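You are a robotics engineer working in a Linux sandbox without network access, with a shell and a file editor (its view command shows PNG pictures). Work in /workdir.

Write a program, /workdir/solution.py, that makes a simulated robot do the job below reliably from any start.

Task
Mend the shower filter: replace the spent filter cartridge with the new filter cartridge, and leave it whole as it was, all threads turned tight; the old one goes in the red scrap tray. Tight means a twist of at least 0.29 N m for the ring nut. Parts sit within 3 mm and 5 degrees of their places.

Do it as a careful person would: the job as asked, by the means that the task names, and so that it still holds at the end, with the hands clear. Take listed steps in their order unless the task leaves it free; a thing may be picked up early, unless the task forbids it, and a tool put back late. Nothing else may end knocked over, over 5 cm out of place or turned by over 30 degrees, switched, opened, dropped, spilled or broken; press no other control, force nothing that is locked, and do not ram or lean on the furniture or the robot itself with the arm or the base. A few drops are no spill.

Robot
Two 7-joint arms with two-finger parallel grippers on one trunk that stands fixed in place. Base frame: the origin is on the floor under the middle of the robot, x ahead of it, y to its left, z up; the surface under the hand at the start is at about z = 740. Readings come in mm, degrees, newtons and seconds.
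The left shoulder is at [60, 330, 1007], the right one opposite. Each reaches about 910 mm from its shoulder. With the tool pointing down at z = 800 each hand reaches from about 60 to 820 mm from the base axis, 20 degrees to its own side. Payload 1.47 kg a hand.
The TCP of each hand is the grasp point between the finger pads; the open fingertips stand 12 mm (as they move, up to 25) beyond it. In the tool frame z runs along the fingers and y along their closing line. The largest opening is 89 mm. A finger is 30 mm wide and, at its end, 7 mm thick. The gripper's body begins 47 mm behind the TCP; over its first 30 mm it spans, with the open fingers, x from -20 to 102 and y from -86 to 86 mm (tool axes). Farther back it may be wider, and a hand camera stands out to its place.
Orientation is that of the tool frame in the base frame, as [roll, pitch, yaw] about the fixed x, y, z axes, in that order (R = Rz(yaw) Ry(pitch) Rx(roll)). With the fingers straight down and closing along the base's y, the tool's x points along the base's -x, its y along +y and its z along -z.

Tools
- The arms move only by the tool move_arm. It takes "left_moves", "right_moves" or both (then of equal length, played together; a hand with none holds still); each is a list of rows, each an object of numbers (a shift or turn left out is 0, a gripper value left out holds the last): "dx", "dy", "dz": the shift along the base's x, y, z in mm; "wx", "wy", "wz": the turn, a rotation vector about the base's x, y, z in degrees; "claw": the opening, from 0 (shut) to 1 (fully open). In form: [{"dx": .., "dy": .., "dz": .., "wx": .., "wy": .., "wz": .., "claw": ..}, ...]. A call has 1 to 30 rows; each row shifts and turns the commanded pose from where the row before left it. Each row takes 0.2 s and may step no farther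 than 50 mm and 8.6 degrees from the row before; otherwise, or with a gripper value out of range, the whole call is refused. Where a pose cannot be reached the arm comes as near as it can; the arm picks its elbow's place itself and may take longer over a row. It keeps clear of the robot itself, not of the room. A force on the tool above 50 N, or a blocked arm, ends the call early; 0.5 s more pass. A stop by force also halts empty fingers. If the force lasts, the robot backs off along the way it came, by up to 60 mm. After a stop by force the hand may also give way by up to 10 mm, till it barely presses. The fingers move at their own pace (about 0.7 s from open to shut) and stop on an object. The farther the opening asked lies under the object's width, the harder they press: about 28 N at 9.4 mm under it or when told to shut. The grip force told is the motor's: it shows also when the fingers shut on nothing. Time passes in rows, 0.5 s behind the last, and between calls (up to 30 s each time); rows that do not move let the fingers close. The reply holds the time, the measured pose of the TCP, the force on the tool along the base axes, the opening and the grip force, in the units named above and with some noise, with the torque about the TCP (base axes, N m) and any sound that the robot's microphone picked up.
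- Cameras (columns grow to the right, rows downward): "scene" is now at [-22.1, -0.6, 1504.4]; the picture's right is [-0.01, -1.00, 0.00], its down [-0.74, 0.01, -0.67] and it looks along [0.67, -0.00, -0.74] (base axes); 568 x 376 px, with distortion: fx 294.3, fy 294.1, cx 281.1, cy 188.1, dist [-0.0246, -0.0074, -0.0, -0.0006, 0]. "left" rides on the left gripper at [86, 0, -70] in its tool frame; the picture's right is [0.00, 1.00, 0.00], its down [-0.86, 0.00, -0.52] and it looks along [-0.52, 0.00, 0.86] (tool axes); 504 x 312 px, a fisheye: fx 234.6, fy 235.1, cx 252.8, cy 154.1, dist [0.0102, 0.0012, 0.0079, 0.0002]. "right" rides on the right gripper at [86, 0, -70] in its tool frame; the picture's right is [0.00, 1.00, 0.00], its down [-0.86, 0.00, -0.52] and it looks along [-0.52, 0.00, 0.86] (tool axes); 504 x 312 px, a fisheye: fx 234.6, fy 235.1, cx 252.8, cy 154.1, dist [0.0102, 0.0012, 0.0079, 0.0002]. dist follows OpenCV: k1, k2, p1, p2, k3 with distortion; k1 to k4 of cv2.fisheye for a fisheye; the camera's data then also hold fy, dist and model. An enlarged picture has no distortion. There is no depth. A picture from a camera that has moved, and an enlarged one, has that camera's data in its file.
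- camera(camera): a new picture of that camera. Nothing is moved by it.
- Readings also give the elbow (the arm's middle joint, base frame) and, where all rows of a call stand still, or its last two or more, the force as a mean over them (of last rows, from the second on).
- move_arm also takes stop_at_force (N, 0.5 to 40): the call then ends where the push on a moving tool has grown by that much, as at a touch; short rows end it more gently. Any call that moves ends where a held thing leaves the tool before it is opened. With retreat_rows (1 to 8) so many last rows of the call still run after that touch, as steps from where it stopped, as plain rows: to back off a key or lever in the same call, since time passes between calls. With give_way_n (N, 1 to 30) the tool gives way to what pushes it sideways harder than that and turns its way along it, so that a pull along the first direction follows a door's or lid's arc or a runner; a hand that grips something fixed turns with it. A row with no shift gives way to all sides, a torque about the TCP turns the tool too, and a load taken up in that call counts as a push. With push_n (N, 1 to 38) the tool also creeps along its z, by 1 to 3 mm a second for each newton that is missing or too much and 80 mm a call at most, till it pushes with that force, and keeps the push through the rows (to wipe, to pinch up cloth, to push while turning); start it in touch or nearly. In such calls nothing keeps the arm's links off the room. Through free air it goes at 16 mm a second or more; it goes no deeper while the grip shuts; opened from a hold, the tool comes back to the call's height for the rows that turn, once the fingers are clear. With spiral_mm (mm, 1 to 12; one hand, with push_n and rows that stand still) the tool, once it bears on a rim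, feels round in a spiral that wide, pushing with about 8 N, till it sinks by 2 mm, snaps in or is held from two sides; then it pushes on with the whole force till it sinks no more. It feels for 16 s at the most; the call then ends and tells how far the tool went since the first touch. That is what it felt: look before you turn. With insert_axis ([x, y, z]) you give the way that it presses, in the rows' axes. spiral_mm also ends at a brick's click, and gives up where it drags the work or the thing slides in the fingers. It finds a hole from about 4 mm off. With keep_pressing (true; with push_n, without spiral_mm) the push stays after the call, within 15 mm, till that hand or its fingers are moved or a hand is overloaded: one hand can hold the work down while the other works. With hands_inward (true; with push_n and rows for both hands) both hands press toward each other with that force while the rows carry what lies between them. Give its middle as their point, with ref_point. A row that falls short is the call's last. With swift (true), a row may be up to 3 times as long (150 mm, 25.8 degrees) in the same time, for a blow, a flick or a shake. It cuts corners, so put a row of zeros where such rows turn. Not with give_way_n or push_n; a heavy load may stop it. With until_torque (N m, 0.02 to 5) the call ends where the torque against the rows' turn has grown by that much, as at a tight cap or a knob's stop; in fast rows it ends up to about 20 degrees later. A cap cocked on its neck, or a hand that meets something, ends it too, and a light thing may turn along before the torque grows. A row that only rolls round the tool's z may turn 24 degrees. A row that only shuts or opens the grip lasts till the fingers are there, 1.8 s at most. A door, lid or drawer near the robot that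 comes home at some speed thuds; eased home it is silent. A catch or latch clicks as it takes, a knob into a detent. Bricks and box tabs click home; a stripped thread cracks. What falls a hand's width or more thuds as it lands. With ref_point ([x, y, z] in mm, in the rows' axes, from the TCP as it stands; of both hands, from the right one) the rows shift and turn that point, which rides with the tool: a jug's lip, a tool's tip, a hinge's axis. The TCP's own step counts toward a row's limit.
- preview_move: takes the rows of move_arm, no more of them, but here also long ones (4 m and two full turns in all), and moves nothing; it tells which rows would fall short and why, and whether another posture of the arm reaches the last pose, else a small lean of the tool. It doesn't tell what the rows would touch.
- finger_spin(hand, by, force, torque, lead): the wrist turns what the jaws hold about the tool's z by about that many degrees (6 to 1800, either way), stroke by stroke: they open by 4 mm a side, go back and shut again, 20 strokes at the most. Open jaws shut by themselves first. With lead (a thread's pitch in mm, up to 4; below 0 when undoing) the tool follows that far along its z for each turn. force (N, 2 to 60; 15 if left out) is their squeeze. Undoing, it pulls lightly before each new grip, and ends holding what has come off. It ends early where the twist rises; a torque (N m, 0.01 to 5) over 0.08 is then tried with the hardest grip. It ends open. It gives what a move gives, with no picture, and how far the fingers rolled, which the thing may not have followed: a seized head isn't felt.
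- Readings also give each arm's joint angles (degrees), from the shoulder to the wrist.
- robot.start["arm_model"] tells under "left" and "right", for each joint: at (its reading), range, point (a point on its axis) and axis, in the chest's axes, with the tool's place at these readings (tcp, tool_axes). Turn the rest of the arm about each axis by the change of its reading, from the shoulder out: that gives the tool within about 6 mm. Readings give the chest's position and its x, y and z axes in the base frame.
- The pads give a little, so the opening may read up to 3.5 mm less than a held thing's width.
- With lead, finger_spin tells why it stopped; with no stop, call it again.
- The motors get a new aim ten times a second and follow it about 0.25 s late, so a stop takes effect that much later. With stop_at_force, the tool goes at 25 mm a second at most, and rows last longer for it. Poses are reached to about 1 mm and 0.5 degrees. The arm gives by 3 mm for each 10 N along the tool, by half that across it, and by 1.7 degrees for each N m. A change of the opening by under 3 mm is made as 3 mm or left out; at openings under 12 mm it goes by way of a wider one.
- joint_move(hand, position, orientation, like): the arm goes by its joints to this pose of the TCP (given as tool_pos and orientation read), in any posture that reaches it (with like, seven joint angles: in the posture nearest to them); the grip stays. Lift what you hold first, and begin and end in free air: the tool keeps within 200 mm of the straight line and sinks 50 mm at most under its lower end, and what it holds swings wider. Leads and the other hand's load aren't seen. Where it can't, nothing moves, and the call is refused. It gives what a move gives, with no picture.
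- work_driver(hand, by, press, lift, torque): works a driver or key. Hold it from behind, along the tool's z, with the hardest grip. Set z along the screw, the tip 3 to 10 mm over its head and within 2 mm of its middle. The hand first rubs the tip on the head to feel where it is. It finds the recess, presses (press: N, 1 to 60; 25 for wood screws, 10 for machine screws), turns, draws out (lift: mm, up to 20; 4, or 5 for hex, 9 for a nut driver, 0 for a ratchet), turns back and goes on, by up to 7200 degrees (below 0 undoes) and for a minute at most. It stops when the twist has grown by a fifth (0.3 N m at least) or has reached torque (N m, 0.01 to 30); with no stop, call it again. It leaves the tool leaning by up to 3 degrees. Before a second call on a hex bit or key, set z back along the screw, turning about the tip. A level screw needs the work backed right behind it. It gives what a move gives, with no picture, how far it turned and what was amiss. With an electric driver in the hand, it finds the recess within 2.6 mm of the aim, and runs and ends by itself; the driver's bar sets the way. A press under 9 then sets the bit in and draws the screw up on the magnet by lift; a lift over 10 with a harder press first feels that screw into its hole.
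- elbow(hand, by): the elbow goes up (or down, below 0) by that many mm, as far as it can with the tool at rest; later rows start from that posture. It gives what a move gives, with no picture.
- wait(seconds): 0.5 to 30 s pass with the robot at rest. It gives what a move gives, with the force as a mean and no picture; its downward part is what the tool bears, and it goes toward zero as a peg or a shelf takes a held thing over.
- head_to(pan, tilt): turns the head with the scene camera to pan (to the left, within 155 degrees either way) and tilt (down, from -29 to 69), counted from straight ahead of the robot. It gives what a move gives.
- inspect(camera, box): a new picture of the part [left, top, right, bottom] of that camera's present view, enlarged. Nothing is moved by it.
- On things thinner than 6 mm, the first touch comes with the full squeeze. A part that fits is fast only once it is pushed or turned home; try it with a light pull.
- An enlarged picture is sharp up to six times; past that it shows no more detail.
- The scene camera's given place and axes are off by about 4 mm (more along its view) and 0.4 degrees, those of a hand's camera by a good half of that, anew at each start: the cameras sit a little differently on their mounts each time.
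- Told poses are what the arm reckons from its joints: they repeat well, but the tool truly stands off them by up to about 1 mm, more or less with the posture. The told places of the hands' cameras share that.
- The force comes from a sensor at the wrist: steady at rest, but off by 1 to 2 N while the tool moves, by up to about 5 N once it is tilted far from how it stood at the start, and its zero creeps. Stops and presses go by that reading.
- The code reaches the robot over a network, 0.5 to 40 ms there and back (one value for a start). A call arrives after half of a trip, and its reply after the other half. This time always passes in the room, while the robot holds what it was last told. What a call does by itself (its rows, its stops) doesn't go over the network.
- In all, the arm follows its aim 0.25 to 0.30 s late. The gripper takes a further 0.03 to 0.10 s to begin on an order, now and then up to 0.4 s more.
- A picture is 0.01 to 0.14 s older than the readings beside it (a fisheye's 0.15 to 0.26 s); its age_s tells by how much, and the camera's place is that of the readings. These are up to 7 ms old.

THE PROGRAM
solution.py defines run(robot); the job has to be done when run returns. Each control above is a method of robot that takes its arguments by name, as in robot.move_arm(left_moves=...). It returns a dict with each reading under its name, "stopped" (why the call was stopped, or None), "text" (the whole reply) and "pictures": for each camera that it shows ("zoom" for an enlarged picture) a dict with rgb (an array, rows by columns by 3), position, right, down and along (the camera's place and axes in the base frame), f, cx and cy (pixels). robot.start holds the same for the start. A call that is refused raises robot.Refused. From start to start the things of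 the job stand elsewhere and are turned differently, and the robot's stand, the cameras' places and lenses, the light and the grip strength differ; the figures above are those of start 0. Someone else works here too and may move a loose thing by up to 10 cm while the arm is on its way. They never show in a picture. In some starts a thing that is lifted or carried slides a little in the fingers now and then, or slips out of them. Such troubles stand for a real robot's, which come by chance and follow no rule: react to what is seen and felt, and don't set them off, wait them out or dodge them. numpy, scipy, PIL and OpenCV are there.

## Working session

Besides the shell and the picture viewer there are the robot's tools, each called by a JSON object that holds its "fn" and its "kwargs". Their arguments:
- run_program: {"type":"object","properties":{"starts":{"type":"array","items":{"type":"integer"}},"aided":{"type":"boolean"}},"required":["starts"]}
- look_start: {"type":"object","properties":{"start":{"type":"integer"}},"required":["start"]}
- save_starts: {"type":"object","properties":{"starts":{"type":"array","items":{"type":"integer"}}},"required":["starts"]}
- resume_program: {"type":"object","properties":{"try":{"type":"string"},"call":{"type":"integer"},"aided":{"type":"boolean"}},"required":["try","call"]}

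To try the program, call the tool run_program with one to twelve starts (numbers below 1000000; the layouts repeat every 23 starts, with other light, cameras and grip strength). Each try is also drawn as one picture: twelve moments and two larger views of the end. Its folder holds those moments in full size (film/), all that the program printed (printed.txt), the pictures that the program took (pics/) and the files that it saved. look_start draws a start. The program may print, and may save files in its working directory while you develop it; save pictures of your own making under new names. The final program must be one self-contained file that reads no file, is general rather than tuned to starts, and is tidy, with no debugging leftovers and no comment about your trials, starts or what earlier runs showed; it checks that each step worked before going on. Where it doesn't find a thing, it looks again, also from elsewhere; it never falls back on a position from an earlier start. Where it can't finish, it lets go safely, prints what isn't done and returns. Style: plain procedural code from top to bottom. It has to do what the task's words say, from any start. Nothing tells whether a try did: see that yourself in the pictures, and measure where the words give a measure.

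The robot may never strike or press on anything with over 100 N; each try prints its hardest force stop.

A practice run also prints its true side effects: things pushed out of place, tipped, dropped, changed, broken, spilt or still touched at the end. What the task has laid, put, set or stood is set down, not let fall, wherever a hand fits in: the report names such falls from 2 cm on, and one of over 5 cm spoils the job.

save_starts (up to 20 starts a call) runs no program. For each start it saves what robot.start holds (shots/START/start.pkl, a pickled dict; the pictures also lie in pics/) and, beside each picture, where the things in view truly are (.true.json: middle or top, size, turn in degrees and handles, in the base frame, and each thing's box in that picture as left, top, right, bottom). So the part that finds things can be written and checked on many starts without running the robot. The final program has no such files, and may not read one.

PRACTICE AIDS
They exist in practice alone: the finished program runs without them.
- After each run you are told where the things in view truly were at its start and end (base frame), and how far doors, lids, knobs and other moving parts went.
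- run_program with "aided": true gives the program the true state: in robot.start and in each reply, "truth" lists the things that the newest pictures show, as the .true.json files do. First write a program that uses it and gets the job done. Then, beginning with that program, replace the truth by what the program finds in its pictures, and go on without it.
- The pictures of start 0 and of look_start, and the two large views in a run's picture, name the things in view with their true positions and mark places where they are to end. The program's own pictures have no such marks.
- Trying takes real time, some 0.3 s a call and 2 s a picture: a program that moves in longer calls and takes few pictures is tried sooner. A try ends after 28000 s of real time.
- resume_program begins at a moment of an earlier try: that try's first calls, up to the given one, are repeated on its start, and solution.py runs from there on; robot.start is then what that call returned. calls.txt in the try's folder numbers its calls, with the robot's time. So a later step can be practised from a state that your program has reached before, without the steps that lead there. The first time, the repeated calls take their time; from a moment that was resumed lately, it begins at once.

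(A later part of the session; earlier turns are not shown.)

```bash
cd /workdir && cat src/e_task.py
```

```text
# ---------------------------------------------------------------- taking and setting down

def pick_up(job, name, hand, pose, hold):
    """Grips the part and lifts it clear. It is measured from above and again once it is between the fingers."""
    planned, label, width = job['parts'][name], PARTS[name]['label'], grip_width(name, hold)
    approach(job, hand, pose)
    set_jaws(job, hand, width + GAPE)
    look_at(job, hand, name)
    for closer in (False, True):
        found = closer and measure(job, hand, name, job['parts'][name]['foot'], job['parts'][name]['axis'])
        if found:
            note_part(job, name, *found)
        part = job['parts'][name]
        if np.linalg.norm(part['foot'] - planned['foot']) > 9 or part['axis'] @ planned['axis'] < 0.985:
            raise RuntimeError(f'the {label} does not rest as it seemed to')
        heading = pose[3]
        if abs(planned['axis'][2]) < 0.9:
            heading += wrap(heading_of(part['axis']) - heading_of(planned['axis']))
        goal = grip_pose(name, part, heading, pose[4], hold)
        over = np.r_[goal[:2], read_pose(job, hand)[2], goal[3:]]
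        if not follow(job, hand, [over, goal], mm=5, stop_at_force=7):
            raise RuntimeError(f'the fingers met something on their way to the {label}')
    set_jaws(job, hand, width - 14)
    if abs(read_width(job, hand) - width + 0.5) > 4:
        set_jaws(job, hand, width + GAPE)
        raise RuntimeError(f'the {label} is not between the fingers')
    job['held'] = dict(in_tool(job, name, hold, *read_frame(job, hand)), hand=hand, tries=0)
    for gone in with_rider(job, name):
        job['parts'][gone]['at'] = 'lost'
    start = read_pose(job, hand)
    if not lift_clear(job, hand):
        if name in ('dome', 'nut') and planned['at'] == 'filter':
            job['thread'] = 'engaged'
        lower(job, hand, start, 2)
        let_go(job, hand)
        raise RuntimeError(f'the {label} did not come off')


def lift_clear(job, hand):
    """Lifts the held part over what is under it, gently at first. Returns False if something holds it back."""
    pose = read_pose(job, hand)
    rise = max(safe_height(job, pose, carried_points(job, hand), obstacles(job)) - pose[2], 0)
    return (follow(job, hand, [raised(pose, min(rise, 15))], mm=1.2, stop_at_force=15)
            and follow(job, hand, [raised(pose, rise)], mm=5, stop_at_force=12))


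def check_hold(job, hand):
    """Measures how the part sits in the fingers, and returns whether it has slid. It can only have turned about
    the pads, and a change that is all along the line of sight is not to be trusted."""
    held, (place, axes) = job['held'], read_frame(job, hand)
    found = not held['by_ends'] and measure(job, hand, held['name'], *held_pose(job), (3, 0, 36), (0.15, 0.001))
    if not found:
        return False
    foot, axis = (found[0] - place) @ axes, unit(found[1] @ axes * [1, 0, 1])
    pads, sight = [0, 0, finger_tip(held['width']) - 10], unit(held['foot'] - job['mounts'][hand]['eye'])
    moved, turned = foot - held['foot'], np.linalg.norm(axis - held['axis'])
    across = np.cross(pads - foot, axis) - np.cross(pads - held['foot'], held['axis'])
    if turned > 0.25 and abs(across[1]) > 8 or abs(moved @ sight) > 2 + 1.8 * np.linalg.norm(np.cross(moved, sight)):
        return False
    held.update(foot=foot, axis=axis)
    return np.linalg.norm(moved) > 5 or turned > 0.07


def lower(job, hand, pose, slack):
    """Lowers the held part till it touches. Returns by how much more than the slack it stays over the pose."""
    for force in (3.5, 6, 9):
        follow(job, hand, [raised(pose, -15)], mm=2, stop_at_force=force)
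        short = read_pose(job, hand)[2] - pose[2] - slack
        if short < 0:
            break
    return short


def let_go(job, hand):
    """Opens the fingers, rises and looks how the part was left."""
    name, width = job['held']['name'], job['held']['width']
    lose_hold(job)
    job['fallen'].pop(name, None)
    set_jaws(job, hand, width + GAPE)
    note_part(job, name, job['parts'][name]['foot'], job['parts'][name]['axis'])
    pose = read_pose(job, hand)
    pose[2] = max(pose[2] + 40, safe_height(job, pose, carried_points(job, hand), obstacles(job)))
    follow(job, hand, [pose], mm=15)
    look_at(job, hand, name)
    if name == 'dome' and job['parts']['strainer']['at'] == 'filter':
        job['parts']['strainer']['at'] = 'lost'


def best_lay(job, hand, places):
    options = lay_options(job, hand, job['held'], read_pose(job, hand), places)
    if not options:
        raise RuntimeError(f"the {PARTS[job['held']['name']]['label']} cannot be set down as it is held")
    return options[0][1:]


def set_down(job, places):
    """Carries the held part to the best of the places and sets it down there.
    On the table, a dome that binds in the nut is down once the nut is."""
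    hand, held, label = job['held']['hand'], job['held'], PARTS[job['held']['name']]['label']
    pose, place, pitch = best_lay(job, hand, places)
    if check_hold(job, hand):
        pose, place, pitch = best_lay(job, hand, places)
    for aside in [(0, 0)] * 3 + [(1.5, 0), (-1.5, 0), (0, 1.5), (0, -1.5)]:
        travel(job, hand, pose)
        if check_hold(job, hand):
            pose, place, pitch = best_lay(job, hand, places)
            continue
        pose = lay_pose(held, place + [*aside, 0], pose[3], pitch)
        for _ in range(2):
            follow(job, hand, [np.r_[pose[:2], read_pose(job, hand)[2], pose[3:]]])
        slack, sag = (2, 0) if is_raised(job, place) else (7, NUT_SAG * held['rider'])
        if lower(job, hand, pose, slack) < sag or not lift_clear(job, hand):
            return let_go(job, hand)
    raise RuntimeError(f'the {label} did not go down')


def put_aside(job):
    """Gets a part that could not be placed out of the fingers: on a free spot, or else as it hangs."""
    hand, held = job['held']['hand'], job['held']
    spots = free_spots(job, held['name'])
    held['tries'] += 1
    lift_clear(job, hand)
    if held['tries'] == 1:
        return set_down(job, spots)
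    if held['tries'] == 2 and spots:
        pose = read_pose(job, hand)
        spot = min((place for place, _ in spots), key=lambda place: np.linalg.norm(place - shoulder(hand)))
        travel(job, hand, drawn_in(job, hand, np.r_[spot, twisted(hand, spot, twist_of(hand, pose)), pose[4]]))
    follow(job, hand, [raised(read_pose(job, hand), -200)], mm=3, stop_at_force=5)
    let_go(job, hand)


def move_part(job, name, places):
    """Tries to bring a part to one of the places. Returns False if no hand can."""
    plan = plan_move(job, name, places)
    if plan:
        pick_up(job, name, *plan)
        set_down(job, places)
    return plan is not None


def shove(job, name):
    """Shoves a part that no hand can grip a little way toward the open table."""
    plan = job['parts'][name]['at'] == 'table' and plan_shove(job, name)
    job['parts'][name]['at'] = 'lost'
    if not plan:
        raise RuntimeError(f"no hand can take the {PARTS[name]['label']}")
    hand, first, last = plan
    approach(job, hand, first)
    set_jaws(job, hand, 0)
    if not follow(job, hand, [first], mm=5, stop_at_force=7):
        raise RuntimeError(f"the fingers met something on their way to the {PARTS[name]['label']}")
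    follow(job, hand, [last], mm=3, stop_at_force=7)
    follow(job, hand, [first])


def put_on_table(job, name):
    """Stands a part on a free spot; one that cannot be righted in one go is laid so that it can be next time.
    If no hand can take it, a loose part that is in the way is taken away, or else it is shoved."""
    parts, spots = job['parts'], free_spots(job, name)
    if move_part(job, name, spots):
        return
    for other in PARTS:
        if other != name and parts[other]['at'] == 'table' and not (other == 'nut' and nut_rides(job)):
            gone = {key: dict(parts[key], at='lost') for key in with_rider(job, other)}
            away = [spot for spot in free_spots(job, other) if np.linalg.norm(spot[0] - parts[name]['foot']) > 220]
            if plan_move(dict(job, parts=parts | gone), name, spots) and move_part(job, other, away):
                return
    shove(job, name)


# ---------------------------------------------------------------- the ring nut

def nut_pose(job, heading):
    part = dict(foot=np.r_[job['filter'][:2], job['parts']['nut']['foot'][2]], axis=UP)
    return grip_pose('nut', part, heading, 45, PARTS['nut']['holds'][0])


def plan_swing(job):
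    """The hand and the range of headings, counterclockwise, in which it can swing the nut the farthest."""
    things, points = obstacles(job, 'nut'), jaw_points(NUT_WIDTH)
    best, score = None, 30
    for hand in SIDE:
        for twists, bonus in ((range(23, 94, 5), 10), (range(337, 266, -5), 0)):
            run_of = []
            for twist in twists:
                pose = nut_pose(job, twisted(hand, job['filter'], twist))
                run_of = run_of + [pose[3]] if np.isfinite(strain(job, hand, pose, points, things)) else []
                value = 5 * len(run_of) + bonus + spare_reach(hand, pose) / 20 if len(run_of) > 7 else 0
                if value > score:
                    best, score = (hand, min(run_of), max(run_of)), value
    return best


def swing(job, hand, end, degrees=8, **stops):
    """Swings the hand about the filter's axis to that heading."""
    start = end + wrap(read_pose(job, hand)[3] - end)
    headings = np.linspace(start, end, int(abs(end - start) / (degrees - 0.3)) + 2)[1:]
    follow(job, hand, [nut_pose(job, heading) for heading in headings], degrees=degrees, **stops)


def reach_for_nut(job, hand, heading):
    approach(job, hand, nut_pose(job, heading))
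    set_jaws(job, hand, NUT_WIDTH + GAPE)
    if not follow(job, hand, [nut_pose(job, heading)], mm=5, stop_at_force=7):
        raise RuntimeError('the fingers met something on their way to the ring nut')


def grip_nut(job, hand):
    follow(job, hand, [nut_pose(job, read_pose(job, hand)[3])])
    set_jaws(job, hand, NUT_WIDTH - 14)
    if abs(read_width(job, hand) - NUT_WIDTH + 0.5) > 3:
        raise RuntimeError('the ring nut is not between the fingers')


def wind_nut(job, angle):
    """Keeps track of the nut's height on the thread."""
    nut = job['parts']['nut']
    nut['foot'] = np.r_[nut['foot'][:2], max(nut['foot'][2] + PITCH * angle / 360, seat_of(job, 'nut')[2])]


def unscrew(job, hand, first, last):
    """Undoes the nut stroke by stroke till it follows a light pull."""
    reach_for_nut(job, hand, first)
    job['thread'] = 'engaged'
    for _ in range(int(10 * 360 / (last - first))):
        grip_nut(job, hand)
        swing(job, hand, last)
        wind_nut(job, last - first)
        before = read_pose(job, hand)[2]
        play(job, hand, [{'dz': 1.8}, {'dz': 1.8}, {'dz': 0}])
        if read_pose(job, hand)[2] > before + 2.2:
            job['thread'] = 'free'
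            return
        set_jaws(job, hand, NUT_WIDTH + GAPE)
        swing(job, hand, first)
    raise RuntimeError('the ring nut did not come free')


def read_twist(job, hand):
    """The torque about the filter's axis. It rattles in a hard grip, so this is an upper value of many readings."""
    values = []
    for rows in (1, 2, 3) * 4:
        play(job, hand, [{'dz': 0}] * rows)
        arm = (read_frame(job, hand)[0] - job['filter']) / 1000
        values.append(job['reply'][hand + '_ft_torque'][2] + np.cross(arm, job['reply'][hand + '_wrist_force'])[2])
    return sorted(values)[-3]


def nip_up(job, hand, heading):
    """Turns the nut on from that heading in small steps, till it bears twice the twist asked for. Returns whether
    it got tight; the pads may slip before that, but not under one and a half times the twist.
    The sensor's zero changes with the heading, so it is first read with open fingers at both ends of the way."""
    steps, zeros, most = 11, [], 0
    for end in (heading - 3 * steps, heading):
        swing(job, hand, end)
        zeros.append(read_twist(job, hand))
    grip_nut(job, hand)
    for zero in np.linspace(zeros[1], zeros[0], steps + 1)[1:]:
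        pivot = (job['filter'] - read_frame(job, hand)[0]) * [1, 1, 0]
        play(job, hand, [{'wz': -1}] * 3 + [{'dz': 0}], ref_point=pivot.tolist())
        most = max(most, read_twist(job, hand) - zero)
        if most > 2.1 * TIGHT:
            break
    set_jaws(job, hand, NUT_WIDTH + GAPE)
    return most > 1.5 * TIGHT


def screw_on(job, hand, first, last):
    """Does the nut up stroke by stroke till it resists right from a stroke's beginning, and then nips it up."""
    reach_for_nut(job, hand, last)
    job['thread'] = 'engaged'
    deadline = job['reply']['time_s'] + 1500
    while job['reply']['time_s'] < deadline:
        grip_nut(job, hand)
        swing(job, hand, first, 3, until_torque=0.22)
        turned = wrap(last - read_pose(job, hand)[3])
        wind_nut(job, -turned)
        set_jaws(job, hand, NUT_WIDTH + GAPE)
        if turned < 15 and nip_up(job, hand, last):
            job['thread'] = 'tight'
            return
        swing(job, hand, last)
    raise RuntimeError('the ring nut did not get tight')


def work_nut(job, action):
    """Unscrews the nut or screws it on, first clearing the way of a new cartridge that stands in it."""
    plan = plan_swing(job)
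    if plan is None and job['parts']['new']['at'] == 'table':
        return put_on_table(job, 'new')
    if plan is None:
        raise RuntimeError('there is no room to turn the ring nut')
    job['main'] = hand = plan[0]
    try:
        action(job, *plan)
    finally:
        if abs(read_width(job, hand) - NUT_WIDTH) < 12:
            set_jaws(job, hand, NUT_WIDTH + GAPE)
    hover_over(job, hand, job['filter'], 180)
    look_at(job, hand, 'nut')
    if job['thread'] == 'tight' and not is_seated(job, 'nut'):
        raise RuntimeError('the ring nut got tight before it was down')


# ---------------------------------------------------------------- the job

def is_seated(job, name):
    part = job['parts'][name]
    off = part['foot'] - seat_of(job, name)
    return (part['at'] == 'filter' and np.hypot(*off[:2]) < 2.8 and tilt_of(part['axis']) < 5
            and -3 < off[2] < 2.8 + THREAD_LENGTH * (name == 'nut' and job['thread'] != 'tight'))


def has_fallen(job, name):
    """A part that fell is to be set down by hand even if it landed in its place, unless that keeps failing."""
    return name in job['fallen'] and job['setbacks'] < job['fallen'][name] + 5


def next_step(job):
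    """Does the first thing that is not yet as it should be. Returns False when there is none."""
    parts, in_tray = job['parts'], [(job['tray'], 0)]
    built = 0
    while built < len(BUILD_ORDER) and is_seated(job, BUILD_ORDER[built]) and not has_fallen(job, BUILD_ORDER[built]):
        built += 1
    in_the_way = [name for name in ['old'] + BUILD_ORDER[built:] if parts[name]['at'] == 'filter']
    if 'nut' in in_the_way and job['thread'] != 'free':
        work_nut(job, unscrew)
    elif 'dome' in in_the_way and nut_rides(job):
        put_on_table(job, 'dome')
    elif in_the_way and in_the_way[-1] != 'old':
        put_on_table(job, in_the_way[-1])
    elif parts['old']['at'] != 'tray' or has_fallen(job, 'old') and plan_move(job, 'old', in_tray):
        if not move_part(job, 'old', in_tray):
            put_on_table(job, 'old')
    elif built < len(BUILD_ORDER):
        name = BUILD_ORDER[built]
        place = seat_of(job, name) + UP * THREAD_LENGTH * (name == 'nut')
        if tilt_of(parts[name]['axis']) > 10 or not move_part(job, name, [(place, 0)]):
            put_on_table(job, name)
    elif job['thread'] != 'tight':
        work_nut(job, screw_on)
    else:
        return False
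    return True


def work(job):
    """Takes step after step. After a setback it frees its hands, finds all parts again and goes on from there."""
    for step in range(80):
        if job['setbacks'] > 24:
            break
        try:
            if job['held']:
                put_aside(job)
            if step < 70 and job['setbacks'] < 20 and job['reply']['time_s'] < 7000:
                if not job['measured']:
                    find_filter(job)
                    measure_filter(job)
                    job['measured'] = True
                take_stock(job)
                if next_step(job):
                    continue
            park_both(job)
            break
        except (RuntimeError, ValueError, cv2.error, job['robot'].Refused) as trouble:
            print(f'Setback: {trouble}.')
            job['setbacks'] += 1


def report(job):
    undone = [f"the {PARTS[name]['label']} is not in its place" for name in BUILD_ORDER if not is_seated(job, name)]
    if job['parts']['old']['at'] != 'tray':
        undone.append('the spent cartridge is not in the scrap tray')
    if job['thread'] != 'tight':
        undone.append('the ring nut is not tight')
    print(f"Not done: {'; '.join(undone)}." if undone else 'Done: the cartridge is replaced and the ring nut is tight.')


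def run(robot):
    unseen = {name: dict(at='lost', foot=np.array([500.0, 0.0, TABLE_GUESS]), axis=UP) for name in PARTS}
    job = dict(robot=robot, reply=robot.start, parts=unseen, held=None, thread='tight', main='right', parked=set(),
               filter=np.array([2000.0, 0.0, TABLE_GUESS]), measured=False, tray=None, rim=np.zeros((0, 4)),
               clutter=np.zeros((0, 4)), open=False, fallen={}, setbacks=0, dice=np.random.default_rng(0))
    job['reply'] = robot.head_to(pan=0, tilt=50)
    job['mounts'] = camera_mounts(job)
    work(job)
    report(job)
```

```bash
cd /workdir && cp solution.py dev/final_v4.py && cp -r src dev/src_bak5
```

```text
(no output)
```

{"fn": "run_program", "kwargs": {"starts": [3001,3002,3003,3004,3005,3006,3007,3008,3009,3010,3011,3012]}}

```text
start 3001: the program ran to its end; ended at 1327 s after 787 calls; force stops 0; side effects: none; picture: runs/076_start3001/film.png
truly, at the start (base frame, mm): new filter cartridge middle [560.0, 56.0, 776.0], turned 28.0 degrees; strainer ring middle [658.0, 100.0, 862.0], turned -90.0 degrees; clear filter dome middle [658.0, 100.0, 832.0], turned -90.0 degrees; ring nut middle [658.0, 100.0, 785.0], turned -90.0 degrees; spent filter cartridge middle [658.0, 100.0, 829.0], turned -90.0 degrees; scrap top [698.0, 360.0, 744.0], turned -90.0 degrees
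truly, at the end (base frame, mm): new filter cartridge middle [658.0, 100.0, 829.0], turned 35.0 degrees; strainer ring middle [658.0, 100.0, 862.0], turned -90.0 degrees; clear filter dome middle [658.0, 101.0, 832.0], turned -89.0 degrees; ring nut middle [658.0, 100.0, 785.0], turned -75.0 degrees; spent filter cartridge middle [697.0, 364.0, 780.0], turned -68.0 degrees; scrap top [698.0, 360.0, 744.0], turned -90.0 degrees
Done: the cartridge is replaced and the ring nut is tight.

start 3002: the program ran to its end; ended at 1232 s after 694 calls; force stops 0; side effects: none; picture: runs/076_start3002/film.png
truly, at the start (base frame, mm): new filter cartridge middle [749.0, -31.0, 776.0], turned -149.0 degrees; strainer ring middle [658.0, -100.0, 862.0], turned -90.0 degrees; clear filter dome middle [658.0, -100.0, 832.0], turned -90.0 degrees; ring nut middle [658.0, -100.0, 785.0], turned -90.0 degrees; spent filter cartridge middle [658.0, -100.0, 829.0], turned -90.0 degrees; scrap top [698.0, 160.0, 744.0], turned -90.0 degrees
truly, at the end (base frame, mm): new filter cartridge middle [658.0, -100.0, 829.0], turned -160.0 degrees; strainer ring middle [659.0, -100.0, 862.0], turned -92.0 degrees; clear filter dome middle [658.0, -99.0, 832.0], turned -95.0 degrees; ring nut middle [658.0, -100.0, 785.0], turned -141.0 degrees; spent filter cartridge middle [703.0, 161.0, 780.0], turned -69.0 degrees; scrap top [698.0, 160.0, 744.0], turned -90.0 degrees
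Done: the cartridge is replaced and the ring nut is tight.

start 3003: the program ran to its end; ended at 1291 s after 756 calls; force stops 0; side effects: none; picture: runs/076_start3003/film.png
truly, at the start (base frame, mm): new filter cartridge middle [623.0, -231.0, 776.0], turned 154.0 degrees; strainer ring middle [658.0, 0.0, 862.0], turned -90.0 degrees; clear filter dome middle [658.0, 0.0, 832.0], turned -90.0 degrees; ring nut middle [658.0, 0.0, 785.0], turned -90.0 degrees; spent filter cartridge middle [658.0, 0.0, 829.0], turned -90.0 degrees; scrap top [698.0, 260.0, 744.0], turned -90.0 degrees
truly, at the end (base frame, mm): new filter cartridge middle [658.0, 0.0, 829.0], turned -180.0 degrees; strainer ring middle [657.0, 0.0, 862.0], turned -91.0 degrees; clear filter dome middle [659.0, 0.0, 832.0], turned -89.0 degrees; ring nut middle [658.0, 0.0, 785.0], turned 5.0 degrees; spent filter cartridge middle [701.0, 259.0, 780.0], turned -67.0 degrees; scrap top [698.0, 260.0, 744.0], turned -90.0 degrees
Done: the cartridge is replaced and the ring nut is tight.

start 3004: the program ran to its end; ended at 1320 s after 762 calls; force stops 0; side effects: none; picture: runs/076_start3004/film.png
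truly, at the start (base frame, mm): new filter cartridge middle [571.0, -159.0, 776.0], turned 0.0 degrees; strainer ring middle [708.0, -150.0, 862.0], turned -90.0 degrees; clear filter dome middle [708.0, -150.0, 832.0], turned -90.0 degrees; ring nut middle [708.0, -150.0, 785.0], turned -90.0 degrees; spent filter cartridge middle [708.0, -150.0, 829.0], turned -90.0 degrees; scrap top [748.0, 110.0, 744.0], turned -90.0 degrees
truly, at the end (base frame, mm): new filter cartridge middle [707.0, -150.0, 829.0], turned -2.0 degrees; strainer ring middle [707.0, -149.0, 862.0], turned -91.0 degrees; clear filter dome middle [708.0, -150.0, 832.0], turned -90.0 degrees; ring nut middle [708.0, -150.0, 785.0], turned 9.0 degrees; spent filter cartridge middle [748.0, 109.0, 780.0], turned -52.0 degrees; scrap top [748.0, 110.0, 744.0], turned -90.0 degrees
Done: the cartridge is replaced and the ring nut is tight.

start 3005: the program ran to its end; ended at 1235 s after 700 calls; force stops 0; side effects: none; picture: runs/076_start3005/film.png
truly, at the start (base frame, mm): new filter cartridge middle [537.0, 53.0, 776.0], turned -108.0 degrees; strainer ring middle [658.0, 0.0, 862.0], turned -90.0 degrees; clear filter dome middle [658.0, 0.0, 832.0], turned -90.0 degrees; ring nut middle [658.0, 0.0, 785.0], turned -90.0 degrees; spent filter cartridge middle [658.0, 0.0, 829.0], turned -90.0 degrees; scrap top [698.0, 260.0, 744.0], turned -90.0 degrees; red scrap tray middle [698.0, 260.0, 752.0], turned -90.0 degrees
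truly, at the end (base frame, mm): new filter cartridge middle [658.0, 1.0, 829.0], turned -108.0 degrees; strainer ring middle [659.0, 1.0, 862.0], turned -90.0 degrees; clear filter dome middle [659.0, 0.0, 832.0], turned -90.0 degrees; ring nut middle [658.0, 0.0, 785.0], turned -27.0 degrees; spent filter cartridge middle [701.0, 262.0, 780.0], turned -67.0 degrees; scrap top [698.0, 260.0, 744.0], turned -90.0 degrees
Done: the cartridge is replaced and the ring nut is tight.

start 3006: the program ran to its end; ended at 1182 s after 666 calls; force stops 0; side effects: none; picture: runs/076_start3006/film.png
truly, at the start (base frame, mm): new filter cartridge middle [625.0, -159.0, 776.0], turned 124.0 degrees; strainer ring middle [658.0, 0.0, 862.0], turned -90.0 degrees; clear filter dome middle [658.0, 0.0, 832.0], turned -90.0 degrees; ring nut middle [658.0, 0.0, 785.0], turned -90.0 degrees; spent filter cartridge middle [658.0, 0.0, 829.0], turned -90.0 degrees; scrap top [698.0, 260.0, 744.0], turned -90.0 degrees; red scrap tray middle [698.0, 260.0, 752.0], turned -90.0 degrees
truly, at the end (base frame, mm): new filter cartridge middle [658.0, 0.0, 829.0], turned 137.0 degrees; strainer ring middle [658.0, 1.0, 862.0], turned -90.0 degrees; clear filter dome middle [658.0, 1.0, 832.0], turned -88.0 degrees; ring nut middle [658.0, 0.0, 785.0], turned -45.0 degrees; spent filter cartridge middle [698.0, 261.0, 780.0], turned -67.0 degrees; scrap top [698.0, 260.0, 744.0], turned -90.0 degrees
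Done: the cartridge is replaced and the ring nut is tight.

start 3007: the program ran to its end; ended at 1212 s after 711 calls; force stops 0; side effects: none; picture: runs/076_start3007/film.png
truly, at the start (base frame, mm): new filter cartridge middle [731.0, -230.0, 776.0], turned -162.0 degrees; strainer ring middle [658.0, 0.0, 862.0], turned -90.0 degrees; clear filter dome middle [658.0, 0.0, 832.0], turned -90.0 degrees; ring nut middle [658.0, 0.0, 785.0], turned -90.0 degrees; spent filter cartridge middle [658.0, 0.0, 829.0], turned -90.0 degrees; scrap top [698.0, 260.0, 744.0], turned -90.0 degrees; red scrap tray middle [698.0, 260.0, 752.0], turned -90.0 degrees
truly, at the end (base frame, mm): new filter cartridge middle [657.0, 0.0, 829.0], turned -142.0 degrees; strainer ring middle [657.0, 0.0, 862.0], turned -86.0 degrees; clear filter dome middle [658.0, 0.0, 832.0], turned -87.0 degrees; ring nut middle [658.0, 0.0, 785.0], turned -12.0 degrees; spent filter cartridge middle [700.0, 260.0, 780.0], turned -67.0 degrees; scrap top [698.0, 260.0, 744.0], turned -90.0 degrees
Done: the cartridge is replaced and the ring nut is tight.

start 3008: the program ran to its end; ended at 1176 s after 657 calls; force stops 0; side effects: none; picture: runs/076_start3008/film.png
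truly, at the start (base frame, mm): new filter cartridge middle [718.0, -64.0, 776.0], turned -156.0 degrees; strainer ring middle [658.0, 100.0, 862.0], turned -90.0 degrees; clear filter dome middle [658.0, 100.0, 832.0], turned -90.0 degrees; ring nut middle [658.0, 100.0, 785.0], turned -90.0 degrees; spent filter cartridge middle [658.0, 100.0, 829.0], turned -90.0 degrees; scrap top [698.0, 360.0, 744.0], turned -90.0 degrees
truly, at the end (base frame, mm): new filter cartridge middle [658.0, 100.0, 829.0], turned -136.0 degrees; strainer ring middle [658.0, 100.0, 862.0], turned -96.0 degrees; clear filter dome middle [659.0, 100.0, 832.0], turned -81.0 degrees; ring nut middle [658.0, 100.0, 785.0], turned -53.0 degrees; spent filter cartridge middle [698.0, 360.0, 780.0], turned -66.0 degrees; scrap top [698.0, 360.0, 744.0], turned -90.0 degrees
Setback: the strainer ring does not rest as it seemed to.
Done: the cartridge is replaced and the ring nut is tight.

start 3009: the program ran to its end; ended at 1223 s after 691 calls; force stops 1, the hardest at 50 N; side effects: none; picture: runs/076_start3009/film.png
truly, at the start (base frame, mm): new filter cartridge middle [736.0, -369.0, 776.0], turned 14.0 degrees; strainer ring middle [658.0, -100.0, 862.0], turned -90.0 degrees; clear filter dome middle [658.0, -100.0, 832.0], turned -90.0 degrees; ring nut middle [658.0, -100.0, 785.0], turned -90.0 degrees; spent filter cartridge middle [658.0, -100.0, 829.0], turned -90.0 degrees; scrap top [698.0, 160.0, 744.0], turned -90.0 degrees
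truly, at the end (base frame, mm): new filter cartridge middle [657.0, -99.0, 829.0], turned 66.0 degrees; strainer ring middle [658.0, -99.0, 862.0], turned -32.0 degrees; clear filter dome middle [658.0, -99.0, 832.0], turned -79.0 degrees; ring nut middle [658.0, -100.0, 785.0], turned -31.0 degrees; spent filter cartridge middle [697.0, 159.0, 780.0], turned -70.0 degrees; scrap top [698.0, 160.0, 744.0], turned -90.0 degrees
Done: the cartridge is replaced and the ring nut is tight.

start 3010: the program ran to its end; ended at 1222 s after 676 calls; force stops 0; side effects: none; picture: runs/076_start3010/film.png
truly, at the start (base frame, mm): new filter cartridge middle [602.0, -205.0, 776.0], turned -46.0 degrees; strainer ring middle [658.0, -100.0, 862.0], turned -90.0 degrees; clear filter dome middle [658.0, -100.0, 832.0], turned -90.0 degrees; ring nut middle [658.0, -100.0, 785.0], turned -90.0 degrees; spent filter cartridge middle [658.0, -100.0, 829.0], turned -90.0 degrees; scrap top [698.0, 160.0, 744.0], turned -90.0 degrees
truly, at the end (base frame, mm): new filter cartridge middle [657.0, -99.0, 829.0], turned -38.0 degrees; strainer ring middle [657.0, -99.0, 862.0], turned -91.0 degrees; clear filter dome middle [658.0, -99.0, 832.0], turned -90.0 degrees; ring nut middle [658.0, -100.0, 785.0], turned -96.0 degrees; spent filter cartridge middle [700.0, 160.0, 780.0], turned -70.0 degrees; scrap top [698.0, 160.0, 744.0], turned -90.0 degrees
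Done: the cartridge is replaced and the ring nut is tight.

start 3011: the program ran to its end; ended at 1253 s after 710 calls; force stops 0; side effects: none; picture: runs/076_start3011/film.png
truly, at the start (base frame, mm): new filter cartridge middle [622.0, -81.0, 776.0], turned 140.0 degrees; strainer ring middle [658.0, 50.0, 862.0], turned -90.0 degrees; clear filter dome middle [658.0, 50.0, 832.0], turned -90.0 degrees; ring nut middle [658.0, 50.0, 785.0], turned -90.0 degrees; spent filter cartridge middle [658.0, 50.0, 829.0], turned -90.0 degrees; scrap top [698.0, 310.0, 744.0], turned -90.0 degrees; red scrap tray middle [698.0, 310.0, 752.0], turned -90.0 degrees
truly, at the end (base frame, mm): new filter cartridge middle [658.0, 50.0, 829.0], turned 151.0 degrees; strainer ring middle [658.0, 50.0, 862.0], turned -100.0 degrees; clear filter dome middle [657.0, 50.0, 832.0], turned -110.0 degrees; ring nut middle [658.0, 50.0, 785.0], turned -93.0 degrees; spent filter cartridge middle [697.0, 312.0, 780.0], turned -65.0 degrees; scrap top [698.0, 310.0, 744.0], turned -90.0 degrees
Setback: the strainer ring is not between the fingers.
Done: the cartridge is replaced and the ring nut is tight.

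start 3012: the program ran to its end; ended at 1201 s after 664 calls; force stops 0; side effects: none; picture: runs/076_start3012/film.png
truly, at the start (base frame, mm): new filter cartridge middle [662.0, -221.0, 776.0], turned 126.0 degrees; strainer ring middle [658.0, -100.0, 862.0], turned -90.0 degrees; clear filter dome middle [658.0, -100.0, 832.0], turned -90.0 degrees; ring nut middle [658.0, -100.0, 785.0], turned -90.0 degrees; spent filter cartridge middle [658.0, -100.0, 829.0], turned -90.0 degrees; scrap top [698.0, 160.0, 744.0], turned -90.0 degrees; red scrap tray middle [698.0, 160.0, 752.0], turned -90.0 degrees
truly, at the end (base frame, mm): new filter cartridge middle [657.0, -100.0, 829.0], turned 147.0 degrees; strainer ring middle [657.0, -99.0, 862.0], turned -91.0 degrees; clear filter dome middle [659.0, -100.0, 832.0], turned -87.0 degrees; ring nut middle [658.0, -100.0, 785.0], turned 6.0 degrees; spent filter cartridge middle [700.0, 163.0, 780.0], turned -69.0 degrees; scrap top [698.0, 160.0, 744.0], turned -90.0 degrees
Done: the cartridge is replaced and the ring nut is tight.
```

```bash
cd /workdir && cmp solution.py dev/final_v4.py && echo same && ls runs/076_start3009 && cat runs/076_start3009/printed.txt | tail -5 && grep -n -i -E "stop|thud|force" runs/076_start3009/calls.txt | grep -v stop_at_force | head -20; head -5 runs/076_start3009/calls.txt
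```

```text
same
calls.txt
film
film.png
pics
printed.txt
solution.py
Done: the cartridge is replaced and the ring nut is tight.
1 1.1 s head_to
2 1.1 s camera
3 1.1 s camera
4 1.1 s camera
5 3.5 s joint_move
```

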